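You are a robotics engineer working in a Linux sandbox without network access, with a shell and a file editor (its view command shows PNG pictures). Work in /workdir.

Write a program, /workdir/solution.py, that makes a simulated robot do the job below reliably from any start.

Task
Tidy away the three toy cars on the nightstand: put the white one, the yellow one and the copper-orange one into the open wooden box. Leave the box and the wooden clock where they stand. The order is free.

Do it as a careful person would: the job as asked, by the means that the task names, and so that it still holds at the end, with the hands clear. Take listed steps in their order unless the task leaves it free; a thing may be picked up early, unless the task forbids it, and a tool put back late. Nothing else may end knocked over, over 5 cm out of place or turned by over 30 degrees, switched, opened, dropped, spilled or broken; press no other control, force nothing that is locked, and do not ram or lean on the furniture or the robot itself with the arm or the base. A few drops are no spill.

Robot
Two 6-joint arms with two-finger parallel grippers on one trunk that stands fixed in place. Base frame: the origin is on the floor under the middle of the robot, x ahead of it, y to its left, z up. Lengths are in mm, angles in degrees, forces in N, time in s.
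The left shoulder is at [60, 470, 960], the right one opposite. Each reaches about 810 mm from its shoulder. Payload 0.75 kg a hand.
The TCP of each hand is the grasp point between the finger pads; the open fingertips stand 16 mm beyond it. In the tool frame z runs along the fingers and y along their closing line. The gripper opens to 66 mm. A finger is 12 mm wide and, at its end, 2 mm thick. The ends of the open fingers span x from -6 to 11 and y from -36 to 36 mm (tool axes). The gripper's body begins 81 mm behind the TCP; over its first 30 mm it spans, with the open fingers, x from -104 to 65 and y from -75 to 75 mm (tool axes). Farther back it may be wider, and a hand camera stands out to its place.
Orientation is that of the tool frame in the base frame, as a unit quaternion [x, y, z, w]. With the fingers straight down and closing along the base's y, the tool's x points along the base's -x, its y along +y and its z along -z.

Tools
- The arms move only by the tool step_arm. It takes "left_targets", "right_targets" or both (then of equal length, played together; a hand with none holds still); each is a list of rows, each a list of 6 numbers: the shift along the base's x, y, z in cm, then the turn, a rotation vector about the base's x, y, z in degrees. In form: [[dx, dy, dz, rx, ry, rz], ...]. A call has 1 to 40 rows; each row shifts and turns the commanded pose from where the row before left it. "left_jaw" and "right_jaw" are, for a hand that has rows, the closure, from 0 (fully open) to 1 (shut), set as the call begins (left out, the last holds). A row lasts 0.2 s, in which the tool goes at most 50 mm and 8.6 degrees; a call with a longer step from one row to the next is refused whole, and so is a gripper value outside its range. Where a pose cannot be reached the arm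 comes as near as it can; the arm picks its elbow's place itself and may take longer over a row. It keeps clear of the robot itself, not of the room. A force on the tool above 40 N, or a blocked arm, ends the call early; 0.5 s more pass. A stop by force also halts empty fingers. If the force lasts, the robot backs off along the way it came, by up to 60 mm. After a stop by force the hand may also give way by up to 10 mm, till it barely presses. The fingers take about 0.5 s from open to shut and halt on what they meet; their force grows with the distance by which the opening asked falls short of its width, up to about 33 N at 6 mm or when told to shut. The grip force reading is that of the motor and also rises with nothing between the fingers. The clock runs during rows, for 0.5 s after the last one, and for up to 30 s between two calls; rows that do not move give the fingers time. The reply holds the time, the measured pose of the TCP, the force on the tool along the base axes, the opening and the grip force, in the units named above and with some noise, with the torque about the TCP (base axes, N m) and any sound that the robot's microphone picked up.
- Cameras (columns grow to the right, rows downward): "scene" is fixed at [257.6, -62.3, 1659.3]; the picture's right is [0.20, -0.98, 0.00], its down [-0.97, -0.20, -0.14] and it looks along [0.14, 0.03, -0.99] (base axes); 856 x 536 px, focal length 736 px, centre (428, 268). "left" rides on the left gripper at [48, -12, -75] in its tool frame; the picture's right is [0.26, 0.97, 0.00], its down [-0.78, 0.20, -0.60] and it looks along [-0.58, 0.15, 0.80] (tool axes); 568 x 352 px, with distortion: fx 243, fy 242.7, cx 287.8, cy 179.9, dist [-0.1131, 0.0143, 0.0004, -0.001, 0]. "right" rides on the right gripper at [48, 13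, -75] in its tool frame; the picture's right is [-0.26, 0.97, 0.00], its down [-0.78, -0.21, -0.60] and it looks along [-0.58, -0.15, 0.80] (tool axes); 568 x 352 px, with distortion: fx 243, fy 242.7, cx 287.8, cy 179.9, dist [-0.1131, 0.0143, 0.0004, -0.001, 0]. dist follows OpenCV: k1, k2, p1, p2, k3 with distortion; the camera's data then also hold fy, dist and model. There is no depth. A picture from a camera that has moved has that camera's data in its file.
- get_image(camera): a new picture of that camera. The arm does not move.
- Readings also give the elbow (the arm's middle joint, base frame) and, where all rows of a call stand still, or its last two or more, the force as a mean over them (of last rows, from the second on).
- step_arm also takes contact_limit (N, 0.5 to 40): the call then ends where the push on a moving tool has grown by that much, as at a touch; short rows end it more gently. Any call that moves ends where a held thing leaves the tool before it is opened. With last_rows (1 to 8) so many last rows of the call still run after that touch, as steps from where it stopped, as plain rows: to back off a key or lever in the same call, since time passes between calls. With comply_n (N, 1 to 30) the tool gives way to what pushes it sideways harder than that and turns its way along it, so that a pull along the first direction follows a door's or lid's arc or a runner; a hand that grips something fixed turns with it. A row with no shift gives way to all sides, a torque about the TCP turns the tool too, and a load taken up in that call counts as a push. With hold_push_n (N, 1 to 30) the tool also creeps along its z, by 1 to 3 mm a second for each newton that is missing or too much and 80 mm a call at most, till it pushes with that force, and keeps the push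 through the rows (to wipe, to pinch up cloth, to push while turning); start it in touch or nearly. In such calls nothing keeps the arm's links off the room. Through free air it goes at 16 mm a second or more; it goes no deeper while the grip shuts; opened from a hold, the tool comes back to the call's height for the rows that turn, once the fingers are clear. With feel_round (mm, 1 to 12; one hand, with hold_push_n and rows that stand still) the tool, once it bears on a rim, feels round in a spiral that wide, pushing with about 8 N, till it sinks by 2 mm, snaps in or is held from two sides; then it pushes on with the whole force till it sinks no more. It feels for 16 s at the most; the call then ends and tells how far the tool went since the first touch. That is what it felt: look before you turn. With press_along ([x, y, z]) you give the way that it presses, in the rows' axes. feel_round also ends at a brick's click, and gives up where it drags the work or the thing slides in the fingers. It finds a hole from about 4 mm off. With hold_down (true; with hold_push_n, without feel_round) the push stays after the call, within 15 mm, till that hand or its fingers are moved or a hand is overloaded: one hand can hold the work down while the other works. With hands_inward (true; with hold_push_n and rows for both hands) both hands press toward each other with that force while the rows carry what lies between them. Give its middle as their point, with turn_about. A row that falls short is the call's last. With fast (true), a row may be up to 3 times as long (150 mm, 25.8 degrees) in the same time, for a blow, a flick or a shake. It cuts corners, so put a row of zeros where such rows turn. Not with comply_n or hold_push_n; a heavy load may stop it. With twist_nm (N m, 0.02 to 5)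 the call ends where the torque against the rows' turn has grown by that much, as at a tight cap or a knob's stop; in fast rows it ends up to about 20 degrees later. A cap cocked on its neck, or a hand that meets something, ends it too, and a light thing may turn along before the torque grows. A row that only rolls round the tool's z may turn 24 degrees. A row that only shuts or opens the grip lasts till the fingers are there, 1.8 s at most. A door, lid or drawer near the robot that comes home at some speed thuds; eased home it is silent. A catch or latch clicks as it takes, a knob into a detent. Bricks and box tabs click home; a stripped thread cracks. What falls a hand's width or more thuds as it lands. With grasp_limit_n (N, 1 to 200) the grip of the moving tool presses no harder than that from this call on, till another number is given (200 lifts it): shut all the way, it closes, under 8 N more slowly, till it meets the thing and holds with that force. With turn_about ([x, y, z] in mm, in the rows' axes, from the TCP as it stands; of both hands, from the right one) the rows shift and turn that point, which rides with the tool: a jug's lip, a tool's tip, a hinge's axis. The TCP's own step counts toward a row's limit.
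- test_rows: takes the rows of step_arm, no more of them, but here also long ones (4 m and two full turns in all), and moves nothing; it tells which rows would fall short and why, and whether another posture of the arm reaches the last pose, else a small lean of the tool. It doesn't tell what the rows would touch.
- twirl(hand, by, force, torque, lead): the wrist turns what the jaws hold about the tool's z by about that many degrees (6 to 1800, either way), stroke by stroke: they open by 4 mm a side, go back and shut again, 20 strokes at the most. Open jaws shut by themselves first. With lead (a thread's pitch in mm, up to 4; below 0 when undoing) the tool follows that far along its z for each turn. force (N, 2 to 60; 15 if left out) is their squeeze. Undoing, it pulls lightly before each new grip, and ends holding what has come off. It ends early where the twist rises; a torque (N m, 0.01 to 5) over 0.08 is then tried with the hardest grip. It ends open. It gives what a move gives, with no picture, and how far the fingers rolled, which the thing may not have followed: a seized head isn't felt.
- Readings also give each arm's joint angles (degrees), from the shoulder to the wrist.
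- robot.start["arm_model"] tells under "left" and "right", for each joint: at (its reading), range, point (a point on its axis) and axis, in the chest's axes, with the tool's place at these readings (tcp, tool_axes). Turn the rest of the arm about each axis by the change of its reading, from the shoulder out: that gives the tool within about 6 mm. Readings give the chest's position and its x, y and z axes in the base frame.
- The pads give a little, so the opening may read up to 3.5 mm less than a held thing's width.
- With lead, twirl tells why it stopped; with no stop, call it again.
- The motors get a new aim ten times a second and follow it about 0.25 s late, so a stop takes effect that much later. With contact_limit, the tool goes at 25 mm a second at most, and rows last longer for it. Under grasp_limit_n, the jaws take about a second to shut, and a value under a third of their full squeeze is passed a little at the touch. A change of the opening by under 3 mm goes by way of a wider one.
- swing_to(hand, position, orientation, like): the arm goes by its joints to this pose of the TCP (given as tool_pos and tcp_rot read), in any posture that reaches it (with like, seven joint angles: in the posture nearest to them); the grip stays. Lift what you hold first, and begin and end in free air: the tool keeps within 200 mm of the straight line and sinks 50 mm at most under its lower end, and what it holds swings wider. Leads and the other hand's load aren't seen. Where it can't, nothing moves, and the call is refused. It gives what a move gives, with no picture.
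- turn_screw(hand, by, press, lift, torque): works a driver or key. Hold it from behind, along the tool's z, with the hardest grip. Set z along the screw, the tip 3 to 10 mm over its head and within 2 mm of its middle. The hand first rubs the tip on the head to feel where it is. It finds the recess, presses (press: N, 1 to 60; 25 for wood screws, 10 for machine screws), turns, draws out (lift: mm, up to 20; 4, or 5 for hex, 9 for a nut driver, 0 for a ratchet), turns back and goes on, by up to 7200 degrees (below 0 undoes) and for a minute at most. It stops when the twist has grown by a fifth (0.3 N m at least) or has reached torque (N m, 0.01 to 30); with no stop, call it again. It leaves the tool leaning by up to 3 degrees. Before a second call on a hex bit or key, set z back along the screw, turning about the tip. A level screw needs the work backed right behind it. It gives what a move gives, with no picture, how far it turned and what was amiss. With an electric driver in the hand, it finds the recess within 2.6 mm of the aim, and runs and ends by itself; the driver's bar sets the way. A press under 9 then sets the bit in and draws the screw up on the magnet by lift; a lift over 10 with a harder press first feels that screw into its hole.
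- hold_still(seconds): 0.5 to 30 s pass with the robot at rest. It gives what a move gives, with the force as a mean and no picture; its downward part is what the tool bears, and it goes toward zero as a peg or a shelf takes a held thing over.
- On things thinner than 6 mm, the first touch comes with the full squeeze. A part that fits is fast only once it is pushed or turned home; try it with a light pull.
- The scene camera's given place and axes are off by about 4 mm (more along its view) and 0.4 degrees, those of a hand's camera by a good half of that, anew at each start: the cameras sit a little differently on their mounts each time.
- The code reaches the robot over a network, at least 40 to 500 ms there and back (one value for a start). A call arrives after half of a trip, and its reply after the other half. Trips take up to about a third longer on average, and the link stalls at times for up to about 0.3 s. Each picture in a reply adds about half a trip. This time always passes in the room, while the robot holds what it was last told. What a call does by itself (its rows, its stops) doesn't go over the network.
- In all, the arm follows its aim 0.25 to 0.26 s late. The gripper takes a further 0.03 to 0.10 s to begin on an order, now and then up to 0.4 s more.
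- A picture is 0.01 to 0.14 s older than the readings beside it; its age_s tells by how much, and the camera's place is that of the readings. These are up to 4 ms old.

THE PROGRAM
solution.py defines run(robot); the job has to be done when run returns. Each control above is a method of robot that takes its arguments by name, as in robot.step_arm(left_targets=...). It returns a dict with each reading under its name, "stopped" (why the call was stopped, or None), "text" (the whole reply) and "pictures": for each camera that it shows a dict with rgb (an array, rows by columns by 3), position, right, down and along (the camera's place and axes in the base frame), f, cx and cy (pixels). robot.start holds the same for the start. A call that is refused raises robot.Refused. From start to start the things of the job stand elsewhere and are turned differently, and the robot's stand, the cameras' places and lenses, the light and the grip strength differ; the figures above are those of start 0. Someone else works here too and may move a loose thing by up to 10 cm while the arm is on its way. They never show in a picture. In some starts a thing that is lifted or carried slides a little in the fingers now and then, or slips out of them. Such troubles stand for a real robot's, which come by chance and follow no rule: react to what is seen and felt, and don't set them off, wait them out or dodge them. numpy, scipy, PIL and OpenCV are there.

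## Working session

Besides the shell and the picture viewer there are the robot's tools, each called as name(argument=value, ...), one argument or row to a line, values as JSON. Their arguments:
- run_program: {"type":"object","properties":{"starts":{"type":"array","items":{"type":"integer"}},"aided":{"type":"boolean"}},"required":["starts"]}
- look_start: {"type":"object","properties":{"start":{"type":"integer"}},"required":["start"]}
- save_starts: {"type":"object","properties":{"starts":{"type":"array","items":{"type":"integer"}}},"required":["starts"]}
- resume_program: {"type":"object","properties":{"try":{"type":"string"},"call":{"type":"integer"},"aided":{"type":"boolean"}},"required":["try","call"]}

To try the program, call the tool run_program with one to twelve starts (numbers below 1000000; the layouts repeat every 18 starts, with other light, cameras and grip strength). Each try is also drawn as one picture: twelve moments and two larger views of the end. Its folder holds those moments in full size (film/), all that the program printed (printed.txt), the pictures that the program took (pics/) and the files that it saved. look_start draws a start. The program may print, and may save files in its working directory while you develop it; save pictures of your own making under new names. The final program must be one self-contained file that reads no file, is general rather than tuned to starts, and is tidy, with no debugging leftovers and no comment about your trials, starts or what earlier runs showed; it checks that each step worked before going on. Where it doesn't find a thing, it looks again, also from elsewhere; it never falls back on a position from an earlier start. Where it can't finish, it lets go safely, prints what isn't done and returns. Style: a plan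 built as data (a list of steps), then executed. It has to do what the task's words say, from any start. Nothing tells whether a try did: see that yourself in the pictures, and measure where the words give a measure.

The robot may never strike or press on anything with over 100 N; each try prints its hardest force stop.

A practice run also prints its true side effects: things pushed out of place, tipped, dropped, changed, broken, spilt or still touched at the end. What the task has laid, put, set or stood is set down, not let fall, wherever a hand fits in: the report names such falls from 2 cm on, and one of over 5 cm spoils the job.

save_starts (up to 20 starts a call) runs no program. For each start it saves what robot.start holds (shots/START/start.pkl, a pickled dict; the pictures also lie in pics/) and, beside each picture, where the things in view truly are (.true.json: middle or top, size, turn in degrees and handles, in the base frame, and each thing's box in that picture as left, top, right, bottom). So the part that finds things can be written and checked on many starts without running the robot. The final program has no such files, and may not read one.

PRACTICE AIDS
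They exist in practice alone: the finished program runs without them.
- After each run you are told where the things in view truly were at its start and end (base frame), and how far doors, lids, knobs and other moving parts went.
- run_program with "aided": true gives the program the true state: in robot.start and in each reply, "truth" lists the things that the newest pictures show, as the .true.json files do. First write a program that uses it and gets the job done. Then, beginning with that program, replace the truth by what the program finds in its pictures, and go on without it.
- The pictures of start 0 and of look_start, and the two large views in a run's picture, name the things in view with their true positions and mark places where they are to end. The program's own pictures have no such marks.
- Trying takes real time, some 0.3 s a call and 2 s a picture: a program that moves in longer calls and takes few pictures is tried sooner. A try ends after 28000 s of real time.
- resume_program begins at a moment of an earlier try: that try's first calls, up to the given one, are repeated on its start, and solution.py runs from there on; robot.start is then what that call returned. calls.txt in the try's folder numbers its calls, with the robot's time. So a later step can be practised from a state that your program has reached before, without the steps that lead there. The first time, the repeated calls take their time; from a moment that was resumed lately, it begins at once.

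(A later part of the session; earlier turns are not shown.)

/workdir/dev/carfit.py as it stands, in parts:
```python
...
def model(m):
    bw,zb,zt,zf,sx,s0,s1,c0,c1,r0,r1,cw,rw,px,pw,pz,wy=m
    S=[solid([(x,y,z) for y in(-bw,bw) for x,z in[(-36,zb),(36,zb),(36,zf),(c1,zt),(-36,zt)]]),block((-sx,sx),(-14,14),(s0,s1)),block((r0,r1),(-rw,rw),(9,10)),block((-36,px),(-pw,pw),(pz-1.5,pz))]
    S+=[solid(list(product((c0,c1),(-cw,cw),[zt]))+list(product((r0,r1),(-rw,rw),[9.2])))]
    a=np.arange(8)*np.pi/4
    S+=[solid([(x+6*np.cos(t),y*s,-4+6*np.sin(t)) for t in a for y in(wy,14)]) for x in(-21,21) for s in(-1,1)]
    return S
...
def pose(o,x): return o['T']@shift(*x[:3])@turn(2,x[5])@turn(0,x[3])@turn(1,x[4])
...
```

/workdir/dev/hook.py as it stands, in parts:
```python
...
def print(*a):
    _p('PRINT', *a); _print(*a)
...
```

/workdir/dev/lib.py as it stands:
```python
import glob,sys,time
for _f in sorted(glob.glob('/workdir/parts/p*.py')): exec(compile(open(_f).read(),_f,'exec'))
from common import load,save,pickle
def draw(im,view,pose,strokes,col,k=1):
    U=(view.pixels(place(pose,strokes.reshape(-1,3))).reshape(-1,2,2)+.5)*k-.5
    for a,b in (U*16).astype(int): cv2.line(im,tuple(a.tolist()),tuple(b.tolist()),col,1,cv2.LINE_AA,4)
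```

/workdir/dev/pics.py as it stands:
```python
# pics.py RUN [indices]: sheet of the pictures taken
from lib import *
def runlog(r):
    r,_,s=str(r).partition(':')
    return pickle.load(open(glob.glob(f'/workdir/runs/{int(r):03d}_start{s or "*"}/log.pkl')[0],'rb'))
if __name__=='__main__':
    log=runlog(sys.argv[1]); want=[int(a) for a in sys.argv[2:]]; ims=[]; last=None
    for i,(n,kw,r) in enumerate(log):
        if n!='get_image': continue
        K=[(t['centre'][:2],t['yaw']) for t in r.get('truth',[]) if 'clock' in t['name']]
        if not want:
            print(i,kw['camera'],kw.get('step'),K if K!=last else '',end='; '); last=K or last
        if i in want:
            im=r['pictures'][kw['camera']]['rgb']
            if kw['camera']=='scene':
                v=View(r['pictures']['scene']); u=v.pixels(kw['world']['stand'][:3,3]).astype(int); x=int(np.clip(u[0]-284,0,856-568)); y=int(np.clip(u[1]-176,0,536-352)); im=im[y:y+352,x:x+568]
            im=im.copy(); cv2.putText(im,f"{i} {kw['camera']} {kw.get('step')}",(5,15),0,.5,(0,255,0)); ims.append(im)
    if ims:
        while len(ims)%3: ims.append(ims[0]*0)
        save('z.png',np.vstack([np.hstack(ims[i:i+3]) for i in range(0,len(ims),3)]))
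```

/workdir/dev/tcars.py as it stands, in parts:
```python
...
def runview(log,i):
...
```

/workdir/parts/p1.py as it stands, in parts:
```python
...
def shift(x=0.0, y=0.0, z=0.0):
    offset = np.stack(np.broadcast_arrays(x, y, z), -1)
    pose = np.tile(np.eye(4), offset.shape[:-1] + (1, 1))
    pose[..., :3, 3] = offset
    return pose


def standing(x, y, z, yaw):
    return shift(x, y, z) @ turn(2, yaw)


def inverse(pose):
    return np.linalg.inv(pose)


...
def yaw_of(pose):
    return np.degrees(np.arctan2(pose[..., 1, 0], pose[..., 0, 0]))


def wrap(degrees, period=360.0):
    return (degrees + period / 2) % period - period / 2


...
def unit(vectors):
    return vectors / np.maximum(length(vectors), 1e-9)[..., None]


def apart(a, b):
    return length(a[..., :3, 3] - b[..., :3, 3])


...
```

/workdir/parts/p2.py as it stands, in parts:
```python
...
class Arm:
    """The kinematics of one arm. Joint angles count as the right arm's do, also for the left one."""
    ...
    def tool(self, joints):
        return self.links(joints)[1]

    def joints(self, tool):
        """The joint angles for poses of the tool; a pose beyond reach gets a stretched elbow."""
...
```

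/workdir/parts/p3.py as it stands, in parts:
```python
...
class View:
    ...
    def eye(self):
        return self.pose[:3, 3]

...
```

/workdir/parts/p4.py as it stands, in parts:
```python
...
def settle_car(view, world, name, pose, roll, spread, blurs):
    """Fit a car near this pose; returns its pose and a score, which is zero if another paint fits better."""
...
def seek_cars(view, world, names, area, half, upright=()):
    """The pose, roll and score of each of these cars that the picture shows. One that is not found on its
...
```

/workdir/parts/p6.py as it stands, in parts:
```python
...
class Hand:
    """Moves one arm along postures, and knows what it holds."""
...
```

View /workdir/dev/z.png

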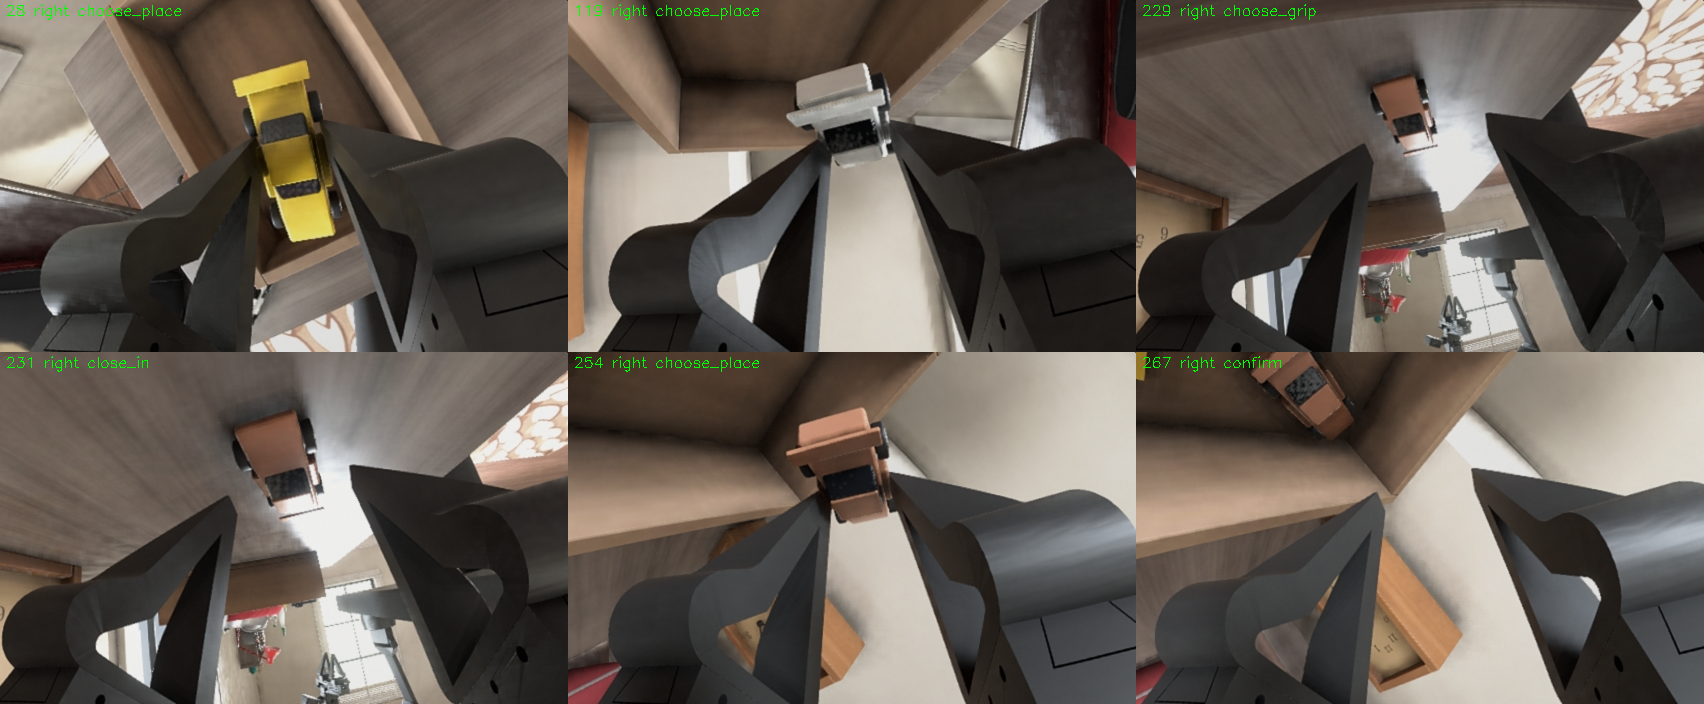

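```bash
cd /workdir/dev && export OMP_NUM_THREADS=1 OPENBLAS_NUM_THREADS=1 && python - <<'E'
from pics import *
log=runlog('7:13')
for t in log[7][2]['truth']: print(t)
print(log[254][2].keys()); print(log[254][2]['truth'])
for r in ('2','3','4:4','4:16','6','7:0','7:13'):
    try:
        log=runlog(r)
        print(r,[(i,kw['camera'][0],kw.get('step'),'T' if rep.get('truth') else '') for i,(n,kw,rep) in enumerate(log) if n=='get_image' and kw['camera']!='scene'])
    except Exception as e: print(r,e)
E
cat a5.py | head -50; grep -h "sighted\|PLACED\|load" ../runs/007_start*/trace.txt | cut -c1-150
```

```text
{'name': 'toy car', 'centre': [327.0, 43.0, 703.0], 'size': [72.0, 28.0, 16.0], 'yaw': 123.0, 'tilt': 0, 'foot_top_z': [695.0, 711.0]}
{'name': 'wooden box', 'centre': [460.0, -86.0, 724.0], 'size': [140.0, 224.0, 66.0], 'yaw': -94.0, 'tilt': 0, 'foot_top_z': [691.0, 757.0]}
{'name': 'toy car', 'centre': [432.0, 40.0, 703.0], 'size': [72.0, 28.0, 16.0], 'yaw': -51.0, 'tilt': 0, 'foot_top_z': [695.0, 711.0]}
{'name': 'toy car', 'centre': [479.0, -428.0, 703.0], 'size': [72.0, 28.0, 16.0], 'yaw': -105.0, 'tilt': 0, 'foot_top_z': [695.0, 711.0]}
{'name': 'front wheel', 'centre': [474.0, -448.0, 697.0], 'moves': 'turns', 'axis': [0.97, -0.25, 0.0], 'pivot': [474.0, -448.0, 697.0], 'now': 0.0, 'shut_open': [0.0, 360.0]}
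{'name': 'rear wheel', 'centre': [484.0, -408.0, 697.0], 'moves': 'turns', 'axis': [0.97, -0.25, 0.0], 'pivot': [484.0, -408.0, 697.0], 'now': 0.0, 'shut_open': [0.0, 360.0]}
{'name': 'wooden clock', 'centre': [616.0, -335.0, 791.0], 'size': [130.0, 60.0, 200.0], 'yaw': -90.0, 'tilt': 0, 'foot_top_z': [691.0, 891.0]}
{'name': 'front wheel', 'centre': [315.0, 60.0, 697.0], 'moves': 'turns', 'axis': [-0.83, -0.55, 0.0], 'pivot': [315.0, 60.0, 697.0], 'now': 0.0, 'shut_open': [0.0, 360.0]}
{'name': 'rear wheel', 'centre': [419.0, 56.0, 697.0], 'moves': 'turns', 'axis': [0.78, 0.63, 0.0], 'pivot': [419.0, 56.0, 697.0], 'now': -0.0, 'shut_open': [0.0, 360.0]}
dict_keys(['stopped', 'text', 'taken', 'truth', 'pictures'])
[{'name': 'toy car', 'centre': [485.0, -66.0, 711.0], 'size': [72.0, 28.0, 16.0], 'yaw': 17.0, 'tilt': 0, 'foot_top_z': [703.0, 719.0]}, {'name': 'wooden box', 'centre': [460.0, -86.0, 724.0], 'size': [140.0, 224.0, 66.0], 'yaw': -94.0, 'tilt': 0, 'foot_top_z': [691.0, 757.0]}, {'name': 'toy car', 'centre': [512.0, -99.0, 794.0], 'size': [72.0, 28.0, 16.0], 'yaw': -32.0, 'tilt': 35, 'foot_top_z': [770.0, 818.0]}, {'name': 'toy car', 'centre': [411.0, -103.0, 711.0], 'size': [72.0, 28.0, 16.0], 'yaw': 173.0, 'tilt': 0, 'foot_top_z': [703.0, 719.0]}, {'name': 'rear wheel', 'centre': [498.0, -86.0, 783.0], 'moves': 'turns', 'axis': [0.33, 0.81, 0.49], 'pivot': [498.0, -86.0, 783.0], 'now': 23.5, 'shut_open': [0.0, 360.0]}, {'name': 'front wheel', 'centre': [532.0, -108.0, 796.0], 'moves': 'turns', 'axis': [0.33, 0.81, 0.49], 'pivot': [532.0, -108.0, 796.0], 'now': 84.5, 'shut_open': [0.0, 360.0]}, {'name': 'front wheel', 'centre': [505.0, -60.0, 705.0], 'moves': 'turns', 'axis': [-0.29, 0.96, 0.0], 'pivot': [505.0, -60.0, 705.0], 'now': 27.9, 'shut_open': [0.0, 360.0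]}, {'name': 'rear wheel', 'centre': [432.0, -105.0, 705.0], 'moves': 'turns', 'axis': [-0.12, -0.99, 0.0], 'pivot': [432.0, -105.0, 705.0], 'now': -642.7, 'shut_open': [0.0, 360.0]}, {'name': 'front wheel', 'centre': [390.0, -100.0, 705.0], 'moves': 'turns', 'axis': [-0.12, -0.99, 0.0], 'pivot': [390.0, -100.0, 705.0], 'now': -632.9, 'shut_open': [0.0, 360.0]}, {'name': 'wooden clock', 'centre': [616.0, -335.0, 791.0], 'size': [130.0, 60.0, 200.0], 'yaw': -90.0, 'tilt': 0, 'foot_top_z': [691.0, 891.0]}, {'name': 'top nightstand drawer', 'centre': [417.0, -179.0, 523.0], 'handles': [[256.0, -179.0, 542.0]], 'moves': 'slides', 'axis': [-1.0, 0.0, 0.0], 'now': -0.0, 'shut_open': [0.0, 250.0]}, {'name': 'cage pendant', 'centre': [470.0, -130.0, 1248.0], 'size': [311.0, 312.0, 483.0], 'yaw': -90.0, 'tilt': 0, 'foot_top_z': [1007.0, 1490.0]}]
2 not enough values to unpack (expected 3, got 2)
3 not enough values to unpack (expected 3, got 2)
4:4 not enough values to unpack (expected 3, got 2)
4:16 not enough values to unpack (expected 3, got 2)
6 [(12, 'r', 'close_in', 'T'), (14, 'r', 'close_in', 'T'), (16, 'r', 'close_in', 'T'), (29, 'r', 'aim_at_box', 'T'), (45, 'r', 'confirm', 'T'), (52, 'l', 'close_in', 'T'), (54, 'l', 'close_in', 'T'), (77, 'l', 'confirm', 'T'), (85, 'r', 'close_in', 'T'), (88, 'r', 'close_in', 'T'), (100, 'r', 'aim_at_box', 'T'), (112, 'r', 'confirm', 'T'), (121, 'r', 'look', 'T'), (128, 'r', 'close_in', 'T'), (130, 'r', 'close_in', 'T'), (145, 'r', 'aim_at_box', 'T'), (160, 'r', 'confirm', 'T'), (169, 'r', 'look', 'T'), (177, 'r', 'close_in', 'T'), (187, 'r', 'look', 'T'), (195, 'r', 'close_in', 'T'), (205, 'r', 'look', 'T'), (212, 'r', 'close_in', 'T'), (219, 'r', 'look', 'T')]
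7:0 [(11, 'r', 'choose_grip', 'T'), (13, 'r', 'close_in', 'T'), (27, 'r', 'choose_place', 'T'), (42, 'r', 'confirm', 'T'), (51, 'r', 'choose_grip', 'T'), (53, 'r', 'close_in', 'T'), (69, 'r', 'choose_place', 'T'), (84, 'r', 'confirm', 'T'), (91, 'l', 'choose_grip', 'T'), (93, 'l', 'close_in', 'T'), (104, 'l', 'check_load', 'T'), (114, 'l', 'confirm', 'T'), (123, 'r', 'choose_grip', 'T'), (125, 'r', 'close_in', 'T'), (142, 'r', 'choose_place', 'T'), (158, 'r', 'confirm', 'T')]
7:13 [(11, 'r', 'choose_grip', 'T'), (13, 'r', 'close_in', 'T'), (28, 'r', 'choose_place', 'T'), (41, 'r', 'confirm', 'T'), (50, 'r', 'choose_grip', 'T'), (52, 'r', 'close_in', 'T'), (67, 'r', 'check_load', 'T'), (81, 'r', 'confirm', 'T'), (87, 'r', 'choose_grip', 'T'), (89, 'r', 'close_in', 'T'), (106, 'r', 'choose_grip', 'T'), (108, 'r', 'close_in', 'T'), (119, 'r', 'choose_place', 'T'), (131, 'r', 'confirm', 'T'), (139, 'l', 'choose_grip', 'T'), (141, 'l', 'close_in', 'T'), (153, 'l', 'check_load', 'T'), (166, 'l', 'confirm', 'T'), (174, 'r', 'choose_grip', 'T'), (176, 'r', 'close_in', 'T'), (196, 'r', 'choose_grip', 'T'), (198, 'r', 'close_in', 'T'), (210, 'r', 'check_load', 'T'), (222, 'r', 'confirm', 'T'), (229, 'r', 'choose_grip', 'T'), (231, 'r', 'close_in', 'T'), (241, 'r', 'choose_grip', 'T'), (243, 'r', 'close_in', 'T'), (254, 'r', 'choose_place', 'T'), (267, 'r', 'confirm', 'T')]
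import pickle,numpy as np,cv2
im=np.full((4*220,6*260,3),255,np.uint8)
for row,(s,h) in enumerate([(16,'left'),(16,'right'),(4,'left'),(4,'right')]):
    D=[d for d in pickle.load(open(f'../runs/004_start{s}/j.pkl','rb')) if d[0]==h]
    dq=np.array([d[2]-d[1] for d in D]); e=np.array([d[3]-d[2] for d in D])
    for j in range(6):
        ox,oy=j*260+130,row*220+110
        cv2.line(im,(ox-120,oy),(ox+120,oy),(180,)*3);cv2.line(im,(ox,oy-100),(ox,oy+100),(180,)*3)
        for t in(-2,-1,1,2): cv2.line(im,(ox-4,oy-t*45),(ox+4,oy-t*45),(0,)*3)
        for i in range(len(D)): cv2.circle(im,(int(ox+np.clip(dq[i,j]*25,-120,120)),int(oy-e[i,j]*45)),2,(255,0,0) if i<22 else (0,0,255),-1)
        cv2.putText(im,f'{s}{h} j{j}',(ox-120,oy-90),0,.4,(0,0,0))
cv2.imwrite('z.png',im)
[ 11   42s   67r]  sighted (490,-292,704|-104) err(4,0|-0) in tool [-1.   7.2 61.7]
[ 13   46s   74r]  sighted (489,-292,703|-104) err(3,-0|-0) in tool [ 0.4 -0.1 32.4]
[ 27   66s  103r]   load 0.73 moved [ 3.   2.1 -0.7] pitch 7 err(4,0|0)
[ 27   66s  103r]  sighted box (444,-136,692|79) err(3,0|-1) rims [0.34 0.27 0.3 ] moved [2. 0. 1.]
[ 42   97s  151r]  sighted (394,-124,715|-108) err(4,0|-1) in tool [-48.8   2.9  74.3]
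[ 42   97s  151r]   PLACED wanted [-0. 56.] error [ 3.3 -3.8] yaw 5
[ 51  133s  201r]  sighted (397,10,702|-129) err(1,-1|-0) in tool [-3.5 -0.  66. ]
[ 53  136s  207r]  sighted (398,10,702|-130) err(2,-1|-1) in tool [-1.6 -0.2 34. ]
[ 69  167s  247r]   load 0.74 moved [ 1.4  2.2 -3.1] pitch 1 err(3,0|-1)
[ 69  167s  247r]  sighted box (443,-136,693|79) err(2,0|-1) rims [0.38 0.25 0.25] moved [2. 3. 1.]
[ 84  195s  291r]  sighted (448,-140,711|-109) err(3,0|-1) in tool [-29.2  -7.7  86.5]
[ 84  195s  291r]   PLACED wanted [-5.  0.] error [ 2.1 -5. ] yaw 3
[ 91  220s  326r]  sighted (484,57,704|147) err(-1,-4|3) in tool [ 2.6 -7.9 63.6]
[ 93  224s  331r]  sighted (486,60,701|147) err(1,-1|3) in tool [ 0.8  3.2 33.6]
[103  242s  349r] check_load
[104  242s  351r]   load 0.58 moved [ 2.6 -0.5 -4.2] pitch -2 err(-4,-5|2)
[114  254s  367r]  sighted (396,34,706|19) err(-6,-9|2) in tool [-2.4  5.3 60.7]
[123  288s  417r]  sighted (401,39,702|17) err(-1,-4|-0) in tool [ 4.  -0.1 70.4]
[125  291s  425r]  sighted (401,40,701|17) err(-1,-3|-0) in tool [-1.1  0.3 31.1]
[142  322s  477r]   load 0.50 moved [-3.6 -1.8 -2.5] pitch -8 err(2,-2|-1)
[142  322s  477r]  sighted box (443,-136,693|79) err(2,0|-1) rims [0.25 0.32] moved [2. 4. 1.]
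[158  353s  532r]  sighted (501,-147,711|86) err(2,-2|-1) in tool [-41.7 -21.8  80.5]
[158  353s  532r]   PLACED wanted [ -3. -56.] error [ 4.1 -3. ] yaw 2
[ 11   45s   73r]  sighted (501,-368,704|77) err(5,-5|2) in tool [54.5  8.2 84.1]
[ 13   52s   85r]  sighted (503,-368,705|-107) err(7,-5|-2) in tool [ 0.5  1.1 30.5]
[ 28   82s  128r]   load 0.74 moved [ 3.8  1.8 -0.6] pitch 17 err(0,-10|-2)
[ 28   82s  128r]  sighted box (449,-97,687|84) err(-11,-11|-2) rims [0.26 0.2 ] moved [-10. -20.  -4.]
[ 41  111s  175r]  sighted (408,-113,710|172) err(-3,-10|-1) in tool [-43.2  -1.3  78.5]
[ 41  111s  175r]   PLACED wanted [-21.  40.] error [0.8 7.8] yaw 6
[ 50  150s  226r]  sighted (327,39,702|123) err(-0,-4|0) in tool [ 0.5 10.7 65.7]
[ 52  154s  233r]  sighted (329,39,702|123) err(2,-4|0) in tool [ 0.1  3.1 29.9]
[ 66  185s  269r] check_load
[ 67  185s  272r]   load 0.69 moved [-1.1 -1.8 -6.9] pitch -10 err(-2,-2|-3)
[ 81  203s  297r]  sighted (406,-420,703|-39) err(-3,-1|-2) in tool [ 1.7 -7.  61.9]
[ 87  228s  333r]  sighted (406,-430,699|-40) err(-3,-11|-3) in tool [-2.6 -4.8 72.1]
[ 89  232s  339r]  sighted (407,-430,700|-40) err(-2,-11|-3) in tool [-0.5  0.2 31.2]
[106  272s  388r]  sighted (403,-435,699|-39) err(-5,-14|-2) in tool [ 1.1 -2.  71. ]
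[108  276s  396r]  sighted (405,-434,700|-39) err(-3,-13|-2) in tool [-0.9  0.  31.8]
[119  298s  435r]   load 0.56 moved [ 1.9  1.6 -6.2] pitch -6 err(6,-10|-2)
[119  298s  435r]  sighted box (458,-95,689|84) err(-2,-9|-2) rims [0.16 0.28 0.12] moved [ 3.  5. -2.]
[131  327s  488r]  sighted (488,-77,704|18) err(3,-11|1) in tool [62.4 -9.2 72.1]
[131  327s  488r]   PLACED wanted [ 21. -27.] error [0.9 3.4] yaw 2
[139  358s  537r]  sighted (431,37,700|-47) err(-1,-3|4) in tool [ 3.5  3.6 67.7]
[141  361s  544r]  sighted (431,38,700|-47) err(-1,-2|4) in tool [ 0.6 -0.4 31.2]
[152  380s  571r] check_load
[153  380s  574r]   load 0.72 moved [-3.9 -0.6 -3.3] pitch 1 err(-0,-2|5)
[166  398s  606r]  sighted (315,28,699|-80) err(0,-3|4) in tool [-4.9 -1.  70.4]
[174  428s  652r]  sighted (314,27,699|-85) err(-1,-4|-1) in tool [-2.6 -1.9 68. ]
[176  432s  659r]  sighted (316,27,700|-85) err(1,-4|-1) in tool [ 0.4  2.  28.5]
[196  484s  736r]  sighted (326,29,699|-77) err(-1,-4|-1) in tool [ 0.5 -1.3 69.2]
[198  488s  744r]  sighted (328,29,700|-77) err(1,-4|-1) in tool [-0.3  2.5 29. ]
[209  511s  777r] check_load
[210  511s  779r]   load 0.62 moved [ 0.6  1.4 -1.6] pitch 4 err(0,-2|-2)
[222  526s  802r]  sighted (391,-389,700|-80) err(-0,-1|-3) in tool [ 3.4 -0.4 67.9]
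[229  555s  841r]  sighted (399,-384,704|-80) err(8,4|-3) in tool [ -8.4 -12.7  70.1]
[241  595s  903r]  sighted (385,-394,699|-80) err(-6,-6|-3) in tool [ 1.  -4.8 68.8]
[243  599s  910r]  sighted (386,-395,700|-80) err(-5,-7|-3) in tool [-1.1  1.8 31. ]
[254  618s  938r]   load 0.29 moved [-1.3  1.3  4.7] pitch -39 err(-2,-16|-31)
[254  618s  938r]  sighted box (462,-106,685|86) err(2,-20|-0) rims [0.15] moved [  8. -14.  -7.]
[267  651s  987r]  sighted (516,-140,703|-36) err(1,-14|-1) in tool [ 47.6 -47.   65.4]
[267  651s  987r]   PLACED wanted [-23. -49.] error [ -7.5 -10.1] yaw 1
```

```bash
cd /workdir/dev && export OMP_NUM_THREADS=1 OPENBLAS_NUM_THREADS=1 && cat > cal.py <<'E'
# how the true hand differs from the read one
from tcars import *
from scipy.optimize import least_squares
np.set_printoptions(suppress=True,linewidth=200,precision=1)
def observations(R,side):
    log=runlog(R); st=log[0][2]; arm=Arm(side,st); own=Hand(type('R',(),{'start':st}),side).own_view.pose; obs=[]
    for i,(n,kw,r) in enumerate(log):
        if n!='get_image' or kw['camera']!=side or kw['step'] not in('choose_grip','close_in','confirm'): continue
        v,w,T=runview(log,i); tool=v.pose@inverse(own)
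        name=min(w.cars,key=lambda c:apart(w.cars[c],tool))
        f=seek_cars(v,w,[name],w.cars[name],(36,36))
        if not f: continue
        P,sc=settle_car(v,w,name,f[name][0],f[name][1],[2,2,4,1.5],[.7])
        if sc<.58: continue
        C=min([t for t in T if 'toy' in t['name']],key=lambda t:np.hypot(*(P[:2,3]-t['centre'][:2])))
        yaw=C['yaw']+180*round((yaw_of(P)-C['yaw'])/180)
        obs.append((i,arm.joints(tool),inverse(v.pose)@P,standing(C['centre'][0],C['centre'][1],C['centre'][2]-2,yaw)))
    return arm,own,obs
def fit(arm,own,obs,model,n,prior):
    def res(p,raw=False):
        out=[]
        for i,q,S,P in obs:
            cam=model(p,q)@own; Sp=inverse(cam)@P; d=S[:3,3]-Sp[:3,3]; u=unit(Sp[:3,3]); rng=d@u; lat=d-rng*u
            dy=wrap(yaw_of(cam@S)-yaw_of(P))
            out.append([*lat,rng/4,dy/1.5])
        out=np.array(out)
        return out if raw else np.r_[out.ravel(),p/prior]
    r=least_squares(res,np.zeros(n)); o=res(r.x,True)
    return r.x,np.sqrt((o[:,:3]**2).sum(1).mean()),o[:,3].std()*4,o[:,4].std()*1.5
def rv(p): 
    E=np.eye(4); E[:3,:3]=Rotation.from_rotvec(p[:3],degrees=True).as_matrix(); E[:3,3]=p[3:6]; return E
if __name__=='__main__':
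  for R,side in [(a.split(',')[0],a.split(',')[1]) for a in sys.argv[1:]]:
    arm,own,obs=observations(R,side); print(R,side,len(obs))
    print(' none  ',fit(arm,own,obs,lambda p,q:arm.tool(q),1,1))
    print(' shift ',fit(arm,own,obs,lambda p,q:shift(*p)@arm.tool(q),3,10))
    print(' tool  ',fit(arm,own,obs,lambda p,q:arm.tool(q)@rv(p),6,np.array([3,3,3,10,10,10])))
    print(' joints',fit(arm,own,obs,lambda p,q:arm.tool(q+p),6,3))
    print(' j+tool',fit(arm,own,obs,lambda p,q:arm.tool(q+p[:6])@rv(p[6:]),12,np.array([1,1,1,2,2,2,3,3,3,5,5,5])))
E
python cal.py 7:13,right 7:0,right 7:13,left
```

```text
7:13 right 18
 none   (array([0.]), np.float64(7.899895331912666), np.float64(3.9608211359689403), np.float64(1.1389641726607307))
 shift  (array([1.7, 6.9, 1.5]), np.float64(4.809622967558208), np.float64(3.457009420445835), np.float64(1.1389641726607307))
 tool   (array([-1.1, -3.3,  1.8,  6.5,  2.8, -2.6]), np.float64(6.085747118846774), np.float64(4.844204493728397), np.float64(1.0780366079485983))
 joints (array([ 1.2, -0.1, -0. , -2.4, -0.5,  1.4]), np.float64(1.6076414256086946), np.float64(2.01360564069723), np.float64(0.8700285407897803))
 j+tool (array([ 1.2, -0.4,  0.2, -2.7, -0.6,  0.4,  0.5, -0.7,  1. ,  1.1, -0.8,  2.2]), np.float64(1.1480323389308333), np.float64(2.3366311232172174), np.float64(0.8194118714312129))
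7:0 right 9
 none   (array([0.]), np.float64(2.8667207175433114), np.float64(1.6701678575284171), np.float64(0.22757187845956067))
 shift  (array([-1.8,  1.1, -0.9]), np.float64(2.0575710349390013), np.float64(1.6453911550339841), np.float64(0.22757187845956067))
 tool   (array([ 0.2, -0.2, -0.3, -0.5, -2.5,  1.4]), np.float64(1.4945780143611669), np.float64(1.739476092662441), np.float64(0.24165195456134356))
 joints (array([ 0.6, -0.1,  0.3, -1.6, -0.4,  1. ]), np.float64(1.4103135481566296), np.float64(0.9926393297831466), np.float64(0.274307508359867))
 j+tool (array([ 0.2, -0.5,  0.4, -0.8, -0.2,  0.1,  0.2,  0.3,  0.2, -1.8, -2.5,  4.1]), np.float64(0.9336071167666207), np.float64(1.1445980151802932), np.float64(0.22382813518893807))
7:13 left 3
 none   (array([0.]), np.float64(2.3437551300132413), np.float64(0.9173183901957632), np.float64(0.15323711264042483))
 shift  (array([0.2, 3. , 1.2]), np.float64(0.3024721169161141), np.float64(0.5884108367106594), np.float64(0.15323711264042483))
 tool   (array([ 0.9,  0.8,  3.9,  1. ,  2.4, -1.7]), np.float64(0.587492557657184), np.float64(0.7716629649238993), np.float64(0.15059252385442112))
 joints (array([ 0.1, -0.2,  0.2,  0.7,  0.3,  3.6]), np.float64(0.3115897373196918), np.float64(0.6366280887325428), np.float64(0.09218181145427391))
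 j+tool (array([-0.1, -0.1, -0. ,  0.7,  0.3,  1.1,  0.2,  0.1,  2.5,  0.5,  1.1, -1. ]), np.float64(0.13214031519413558), np.float64(0.7516240205046848), np.float64(0.08586609559280764))
```

```bash
cd /workdir/dev && export OMP_NUM_THREADS=1 OPENBLAS_NUM_THREADS=1 && grep -h "touch\|gripz" ../runs/007_start*/trace.txt | cut -c1-170; python - <<'E'
from pics import *
np.set_printoptions(suppress=True,linewidth=200,precision=1)
log=runlog('7:13')
for i in list(range(90,98))+list(range(256,264)):
    n,kw,r=log[i]
    if n=='step_arm': print(i,np.sum(kw['right_targets'],0)*[10,10,10,1,1,1],kw.get('right_jaw'),r['right_tool_pos'],r['right_force'],r['right_finger_gap'],r['stopped'])
log=runlog('7:0')
for i in list(range(105,113)):
    n,kw,r=log[i]
    if n=='step_arm': print(i,np.sum(kw['left_targets'],0)*[10,10,10,1,1,1],kw.get('left_jaw'),r['left_tool_pos'],r['left_force'],r['left_finger_gap'],r['stopped'])
print(log[109][2]['text'])
E
```

```text
[ 13   46s   74r] grip gripz 710.5 restz 716.2 tilt -20->-17 cost 0.34
[ 22   56s   86r]    touch True z 707.2 steps [ 2.5  2.9  3.6  2.4  0.5  0.2 -0. ] Fz [ 7.  7.  8.  8.  8. 18. 26. 10.]
[ 28   75s  118r] set_down gripz 710.5 restz 719.9 tilt -20->-9 cost 0.32
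[ 38   89s  139r]    touch True z 720.5 steps [ 2.5  3.4  3.3  1.8  1.   0.7 -0.1] Fz [ 6.  7.  7.  7.  6.  9. 12.  5.]
[ 53  136s  207r] grip gripz 711.7 restz 717.2 tilt -10->-14 cost 0.22
[ 61  146s  216r]    touch True z 709.7 steps [2.9 2.8 2.7 1.5 0.  0. ] Fz [ 8.  7.  8.  7. 11. 11.  5.]
[ 70  176s  263r] set_down gripz 711.7 restz 718.5 tilt -10->-12 cost 0.23
[ 79  187s  279r]    touch True z 720.1 steps [ 2.7  0.8  3.6  4.   1.1 -0.2  0. ] Fz [ 4.  6.  5.  6.  5.  8. 10.  1.]
[ 93  224s  331r] grip gripz 707.8 restz 707.8 tilt 10->10 cost 0.40
[ 99  231s  337r]    touch True z 712.0 steps [2.3 0.4 0.8 0. ] Fz [ 7.  7. 11. 13.  6.]
[104  242s  351r] set_down gripz 707.8 restz 707.8 tilt 10->10 cost 0.40
[109  248s  359r]    touch True z 718.0 steps [ 1.5  0.2 -0.1] Fz [6. 6. 8. 6.]
[125  291s  425r] grip gripz 708.5 restz 717.2 tilt -20->-16 cost 0.25
[133  300s  437r]    touch True z 706.3 steps [2.6 4.  3.3 0.9 0.8 0. ] Fz [ 8.  8.  7.  8.  9. 12.  3.]
[143  330s  493r] set_down gripz 708.5 restz 719.7 tilt -20->-18 cost 0.25
[152  342s  514r]    touch True z 721.4 steps [ 1.8  3.2  4.4  3.1  2.2  0.1 -0.1] Fz [ 4.  5.  7.  6.  7.  6. 10.  4.]
[ 13   52s   85r] grip gripz 711.9 restz 719.8 tilt -30->-21 cost 0.67
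[ 21   62s   96r]    touch True z 709.8 steps [2.6 2.4 4.  1.2 0.1 0. ] Fz [ 8.  8.  8.  7. 12. 20.  8.]
[ 29   92s  145r] set_down gripz 711.9 restz 715.2 tilt -30->-22 cost 0.78
[ 37  103s  162r]    touch True z 719.3 steps [ 3.9  3.1  2.8  1.  -0.1  0. ] Fz [ 6.  6.  8.  6.  8. 10.  5.]
[ 52  154s  233r] grip gripz 708.3 restz 707.0 tilt 0->0 cost 1.00
[ 59  164s  242r]    touch True z 709.1 steps [ 3.3  4.2  1.2 -0.2  0. ] Fz [ 5.  6.  7. 10. 13.  6.]
[ 67  185s  272r] set_down gripz 708.3 restz 707.0 tilt 0->0 cost 1.00
[ 77  197s  288r]    touch True z 714.6 steps [ 2.7  3.3  2.5  1.3  3.   1.1  0.1 -0.1] Fz [ 6.  7.  6.  6. 12. 12. 15. 21.  4.]
[ 89  232s  339r] grip gripz 706.8 restz 716.8 tilt 30->40 cost 0.71
[ 95  240s  346r]    touch True z 709.5 steps [ 3.2  1.7  0.3 -0.1] Fz [ 8.  8. 16. 28. 12.]
[108  276s  396r] grip gripz 705.6 restz 715.7 tilt 40->43 cost 0.61
[113  283s  404r]    touch True z 709.4 steps [2.4 0.2 0. ] Fz [ 8. 12. 20. 11.]
[120  307s  452r] set_down gripz 705.6 restz 713.8 tilt 40->36 cost 0.80
[127  319s  473r]    touch True z 723.1 steps [3.1 3.1 1.3 0.5 0.3] Fz [ 9.  8.  7. 10. 11.  4.]
[141  361s  544r] grip gripz 707.5 restz 708.1 tilt 20->20 cost 0.90
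[148  371s  555r]    touch True z 710.6 steps [3.1 2.5 1.2 0.5 0. ] Fz [ 7.  8.  9.  9. 16.  8.]
[153  380s  574r] set_down gripz 707.5 restz 708.1 tilt 20->20 cost 0.90
[162  392s  595r]    touch True z 710.2 steps [ 3.1  3.1  1.9  3.5  0.2 -0.1  0.1] Fz [ 7.  8.  7.  6.  8. 11. 13.  2.]
[176  432s  659r] grip gripz 706.2 restz 707.0 tilt 0->0 cost 0.64
[183  441s  669r]    touch True z 709.1 steps [2.8 3.6 0.2 0.1 0. ] Fz [ 6.  6.  7.  8. 11.  5.]
[198  488s  744r] grip gripz 705.7 restz 707.0 tilt 0->0 cost 0.64
[204  496s  753r]    touch True z 709.2 steps [4.1 1.7 0.  0. ] Fz [ 6.  7.  7. 13.  6.]
[210  511s  779r] set_down gripz 705.7 restz 707.0 tilt 0->0 cost 0.64
[218  521s  794r]    touch True z 708.3 steps [2.7 3.1 3.2 1.2 0.7 0. ] Fz [ 6.  7.  8.  6. 11. 18.  6.]
[243  599s  910r] grip gripz 707.2 restz 716.1 tilt 30->36 cost 0.38
[249  607s  919r]    touch True z 709.6 steps [ 2.6  1.9  0.2 -0. ] Fz [ 9.  7. 10. 16. 10.]
[255  627s  952r] set_down gripz 707.2 restz 709.3 tilt 30->37 cost 0.52
[262  640s  973r]    touch True z 721.1 steps [ 3.  -0.1  0.1  0.8] Fz [ 7.  8.  9. 10. -1.]
90 [  5.2  -4.  -10.4  -0.1   0.   -0.1] None [399.2, -423.6, 716.4] [-8.2, -1.3, 7.5] 50.3 None
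91 [ 1.1 -1.  -2.6 -0.   0.  -0. ] None [400.4, -424.4, 714.0] [-7.8, -1.9, 8.1] 50.3 None
92 [ 1.1 -1.  -2.6 -0.   0.  -0. ] None [401.3, -425.1, 711.0] [-8.3, -1.5, 8.0] 50.3 None
93 [ 1.1 -1.  -2.6 -0.   0.  -0. ] None [402.4, -425.7, 709.7] [-11.4, 0.0, 15.9] 51.1 None
94 [ 1.1 -1.  -2.6 -0.   0.  -0. ] None [402.7, -425.6, 709.5] [-19.3, 1.8, 27.6] 51.4 None
95 [-1.9  1.7  4.4  0.  -0.   0. ] None [402.3, -425.8, 709.5] [-9.5, 0.2, 12.1] 50.9 None
96 [0. 0. 0. 0. 0. 0.] 1.0 [400.5, -428.4, 709.7] [-0.9, 0.5, 0.1] 31.0 stopped in row 1 (right hand): the force on the tool passed its limit at 40 N (the readings are from after the stop); the commanded pose is now the measured one
256 [-17.6  14.4 -26.4 -52.5  -1.4  16.1] None [493.5, -112.8, 790.8] [-7.7, -13.9, 7.2] 26.3 None
257 [ 14.7 -17.8 -64.8  26.8  17.6 -29.4] None [505.7, -128.3, 727.6] [-14.2, -14.9, 7.5] 26.3 None
258 [ 0.3 -0.1 -2.8 -0.1 -0.1  0.1] None [505.7, -128.1, 724.9] [-13.5, -13.6, 6.9] 26.3 None
259 [ 0.3 -0.  -2.8 -0.1 -0.1  0.1] None [505.4, -128.0, 721.9] [-13.0, -14.9, 7.9] 26.3 None
260 [ 0.2 -0.  -2.9 -0.  -0.   0. ] None [506.6, -128.2, 722.0] [-13.6, -13.5, 9.4] 26.3 None
261 [ 0.  0. -3.  0.  0.  0.] None [509.1, -128.0, 721.9] [-5.9, -5.5, 9.6] 26.3 None
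262 [-0.  -0.1  7.3 -0.  -0.  -0. ] None [509.8, -128.1, 721.1] [11.7, 15.0, -0.8] 26.3 None
263 [0. 0. 0. 0. 0. 0.] 0.40909090909090906 [508.0, -129.0, 719.2] [8.1, 10.4, 0.2] 38.8 None
105 [ -9.3  -3.7 -44.    0.1   0.5   0.5] None [395.2, 39.6, 723.1] [4.8, -4.6, 3.3] 26.4 None
106 [ 1.6 -2.  -1.  -0.4 -0.3 -0.1] None [395.3, 40.0, 719.6] [-8.4, 10.0, 5.6] 26.4 None
107 [ 1.3 -1.6 -1.4 -0.3 -0.2 -0.1] None [396.2, 38.7, 718.1] [-16.9, 20.3, 6.3] 26.4 None
108 [-0.  -0.1 -3.  -0.   0.  -0. ] None [396.4, 38.4, 717.9] [-11.2, 13.5, 7.5] 26.4 None
109 [-0.   0.   4.8 -0.  -0.   0. ] None [396.5, 38.3, 718.0] [-11.5, 11.9, 6.4] 26.4 None
110 [0. 0. 0. 0. 0. 0.] 0.40909090909090906 [396.5, 38.3, 717.8] [-2.7, 3.8, 3.7] 39.6 None
111 [ 6.7 -7.2 45.3 -1.8 -1.7  0.3] None [399.8, 35.5, 741.6] [15.1, -16.5, -8.7] 39.6 None
112 [-5.4  4.7 -8.   0.6  0.7 -0.7] None [394.4, 41.0, 735.1] [19.0, -21.5, -9.2] 39.6 None
t: 248.0
left_tool_pos: [396.5, 38.3, 718.0]
left_tcp_rot: [0.981, 0.173, -0.086, 0.014]
left_force: [-11.5, 11.9, 6.4]
left_wrist_torque: [-0.25, -0.24, 0.03]
left_finger_gap: 26.4
left_grip_force: 33.1
left_joint angles: [48.7, 61.5, 0.0, 55.5, 10.0, 67.0, -115.6]
left_elbow: [250.3, 250.5, 1047.4]
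right_tool_pos: [300.7, -427.1, 969.2]
right_tcp_rot: [0.644, 0.764, -0.034, -0.022]
right_force: [2.6, 1.2, -0.2]
right_wrist_torque: [0.01, 0.0, -0.03]
right_finger_gap: 39.4
right_grip_force: 0.0
right_joint angles: [10.4, -15.6, 0.0, 124.4, -0.4, 75.9, 90.7]
right_elbow: [39.0, -472.5, 1261.9]
left joints allow a turn about the tool's z of: [60.0, -290.0]
chest position: [-0.0, 0.2, 959.9]
chest axes: [[1.0, 0.0, 0.0], [0.0, 1.0, 0.0], [0.0, 0.0, 1.0]]
```

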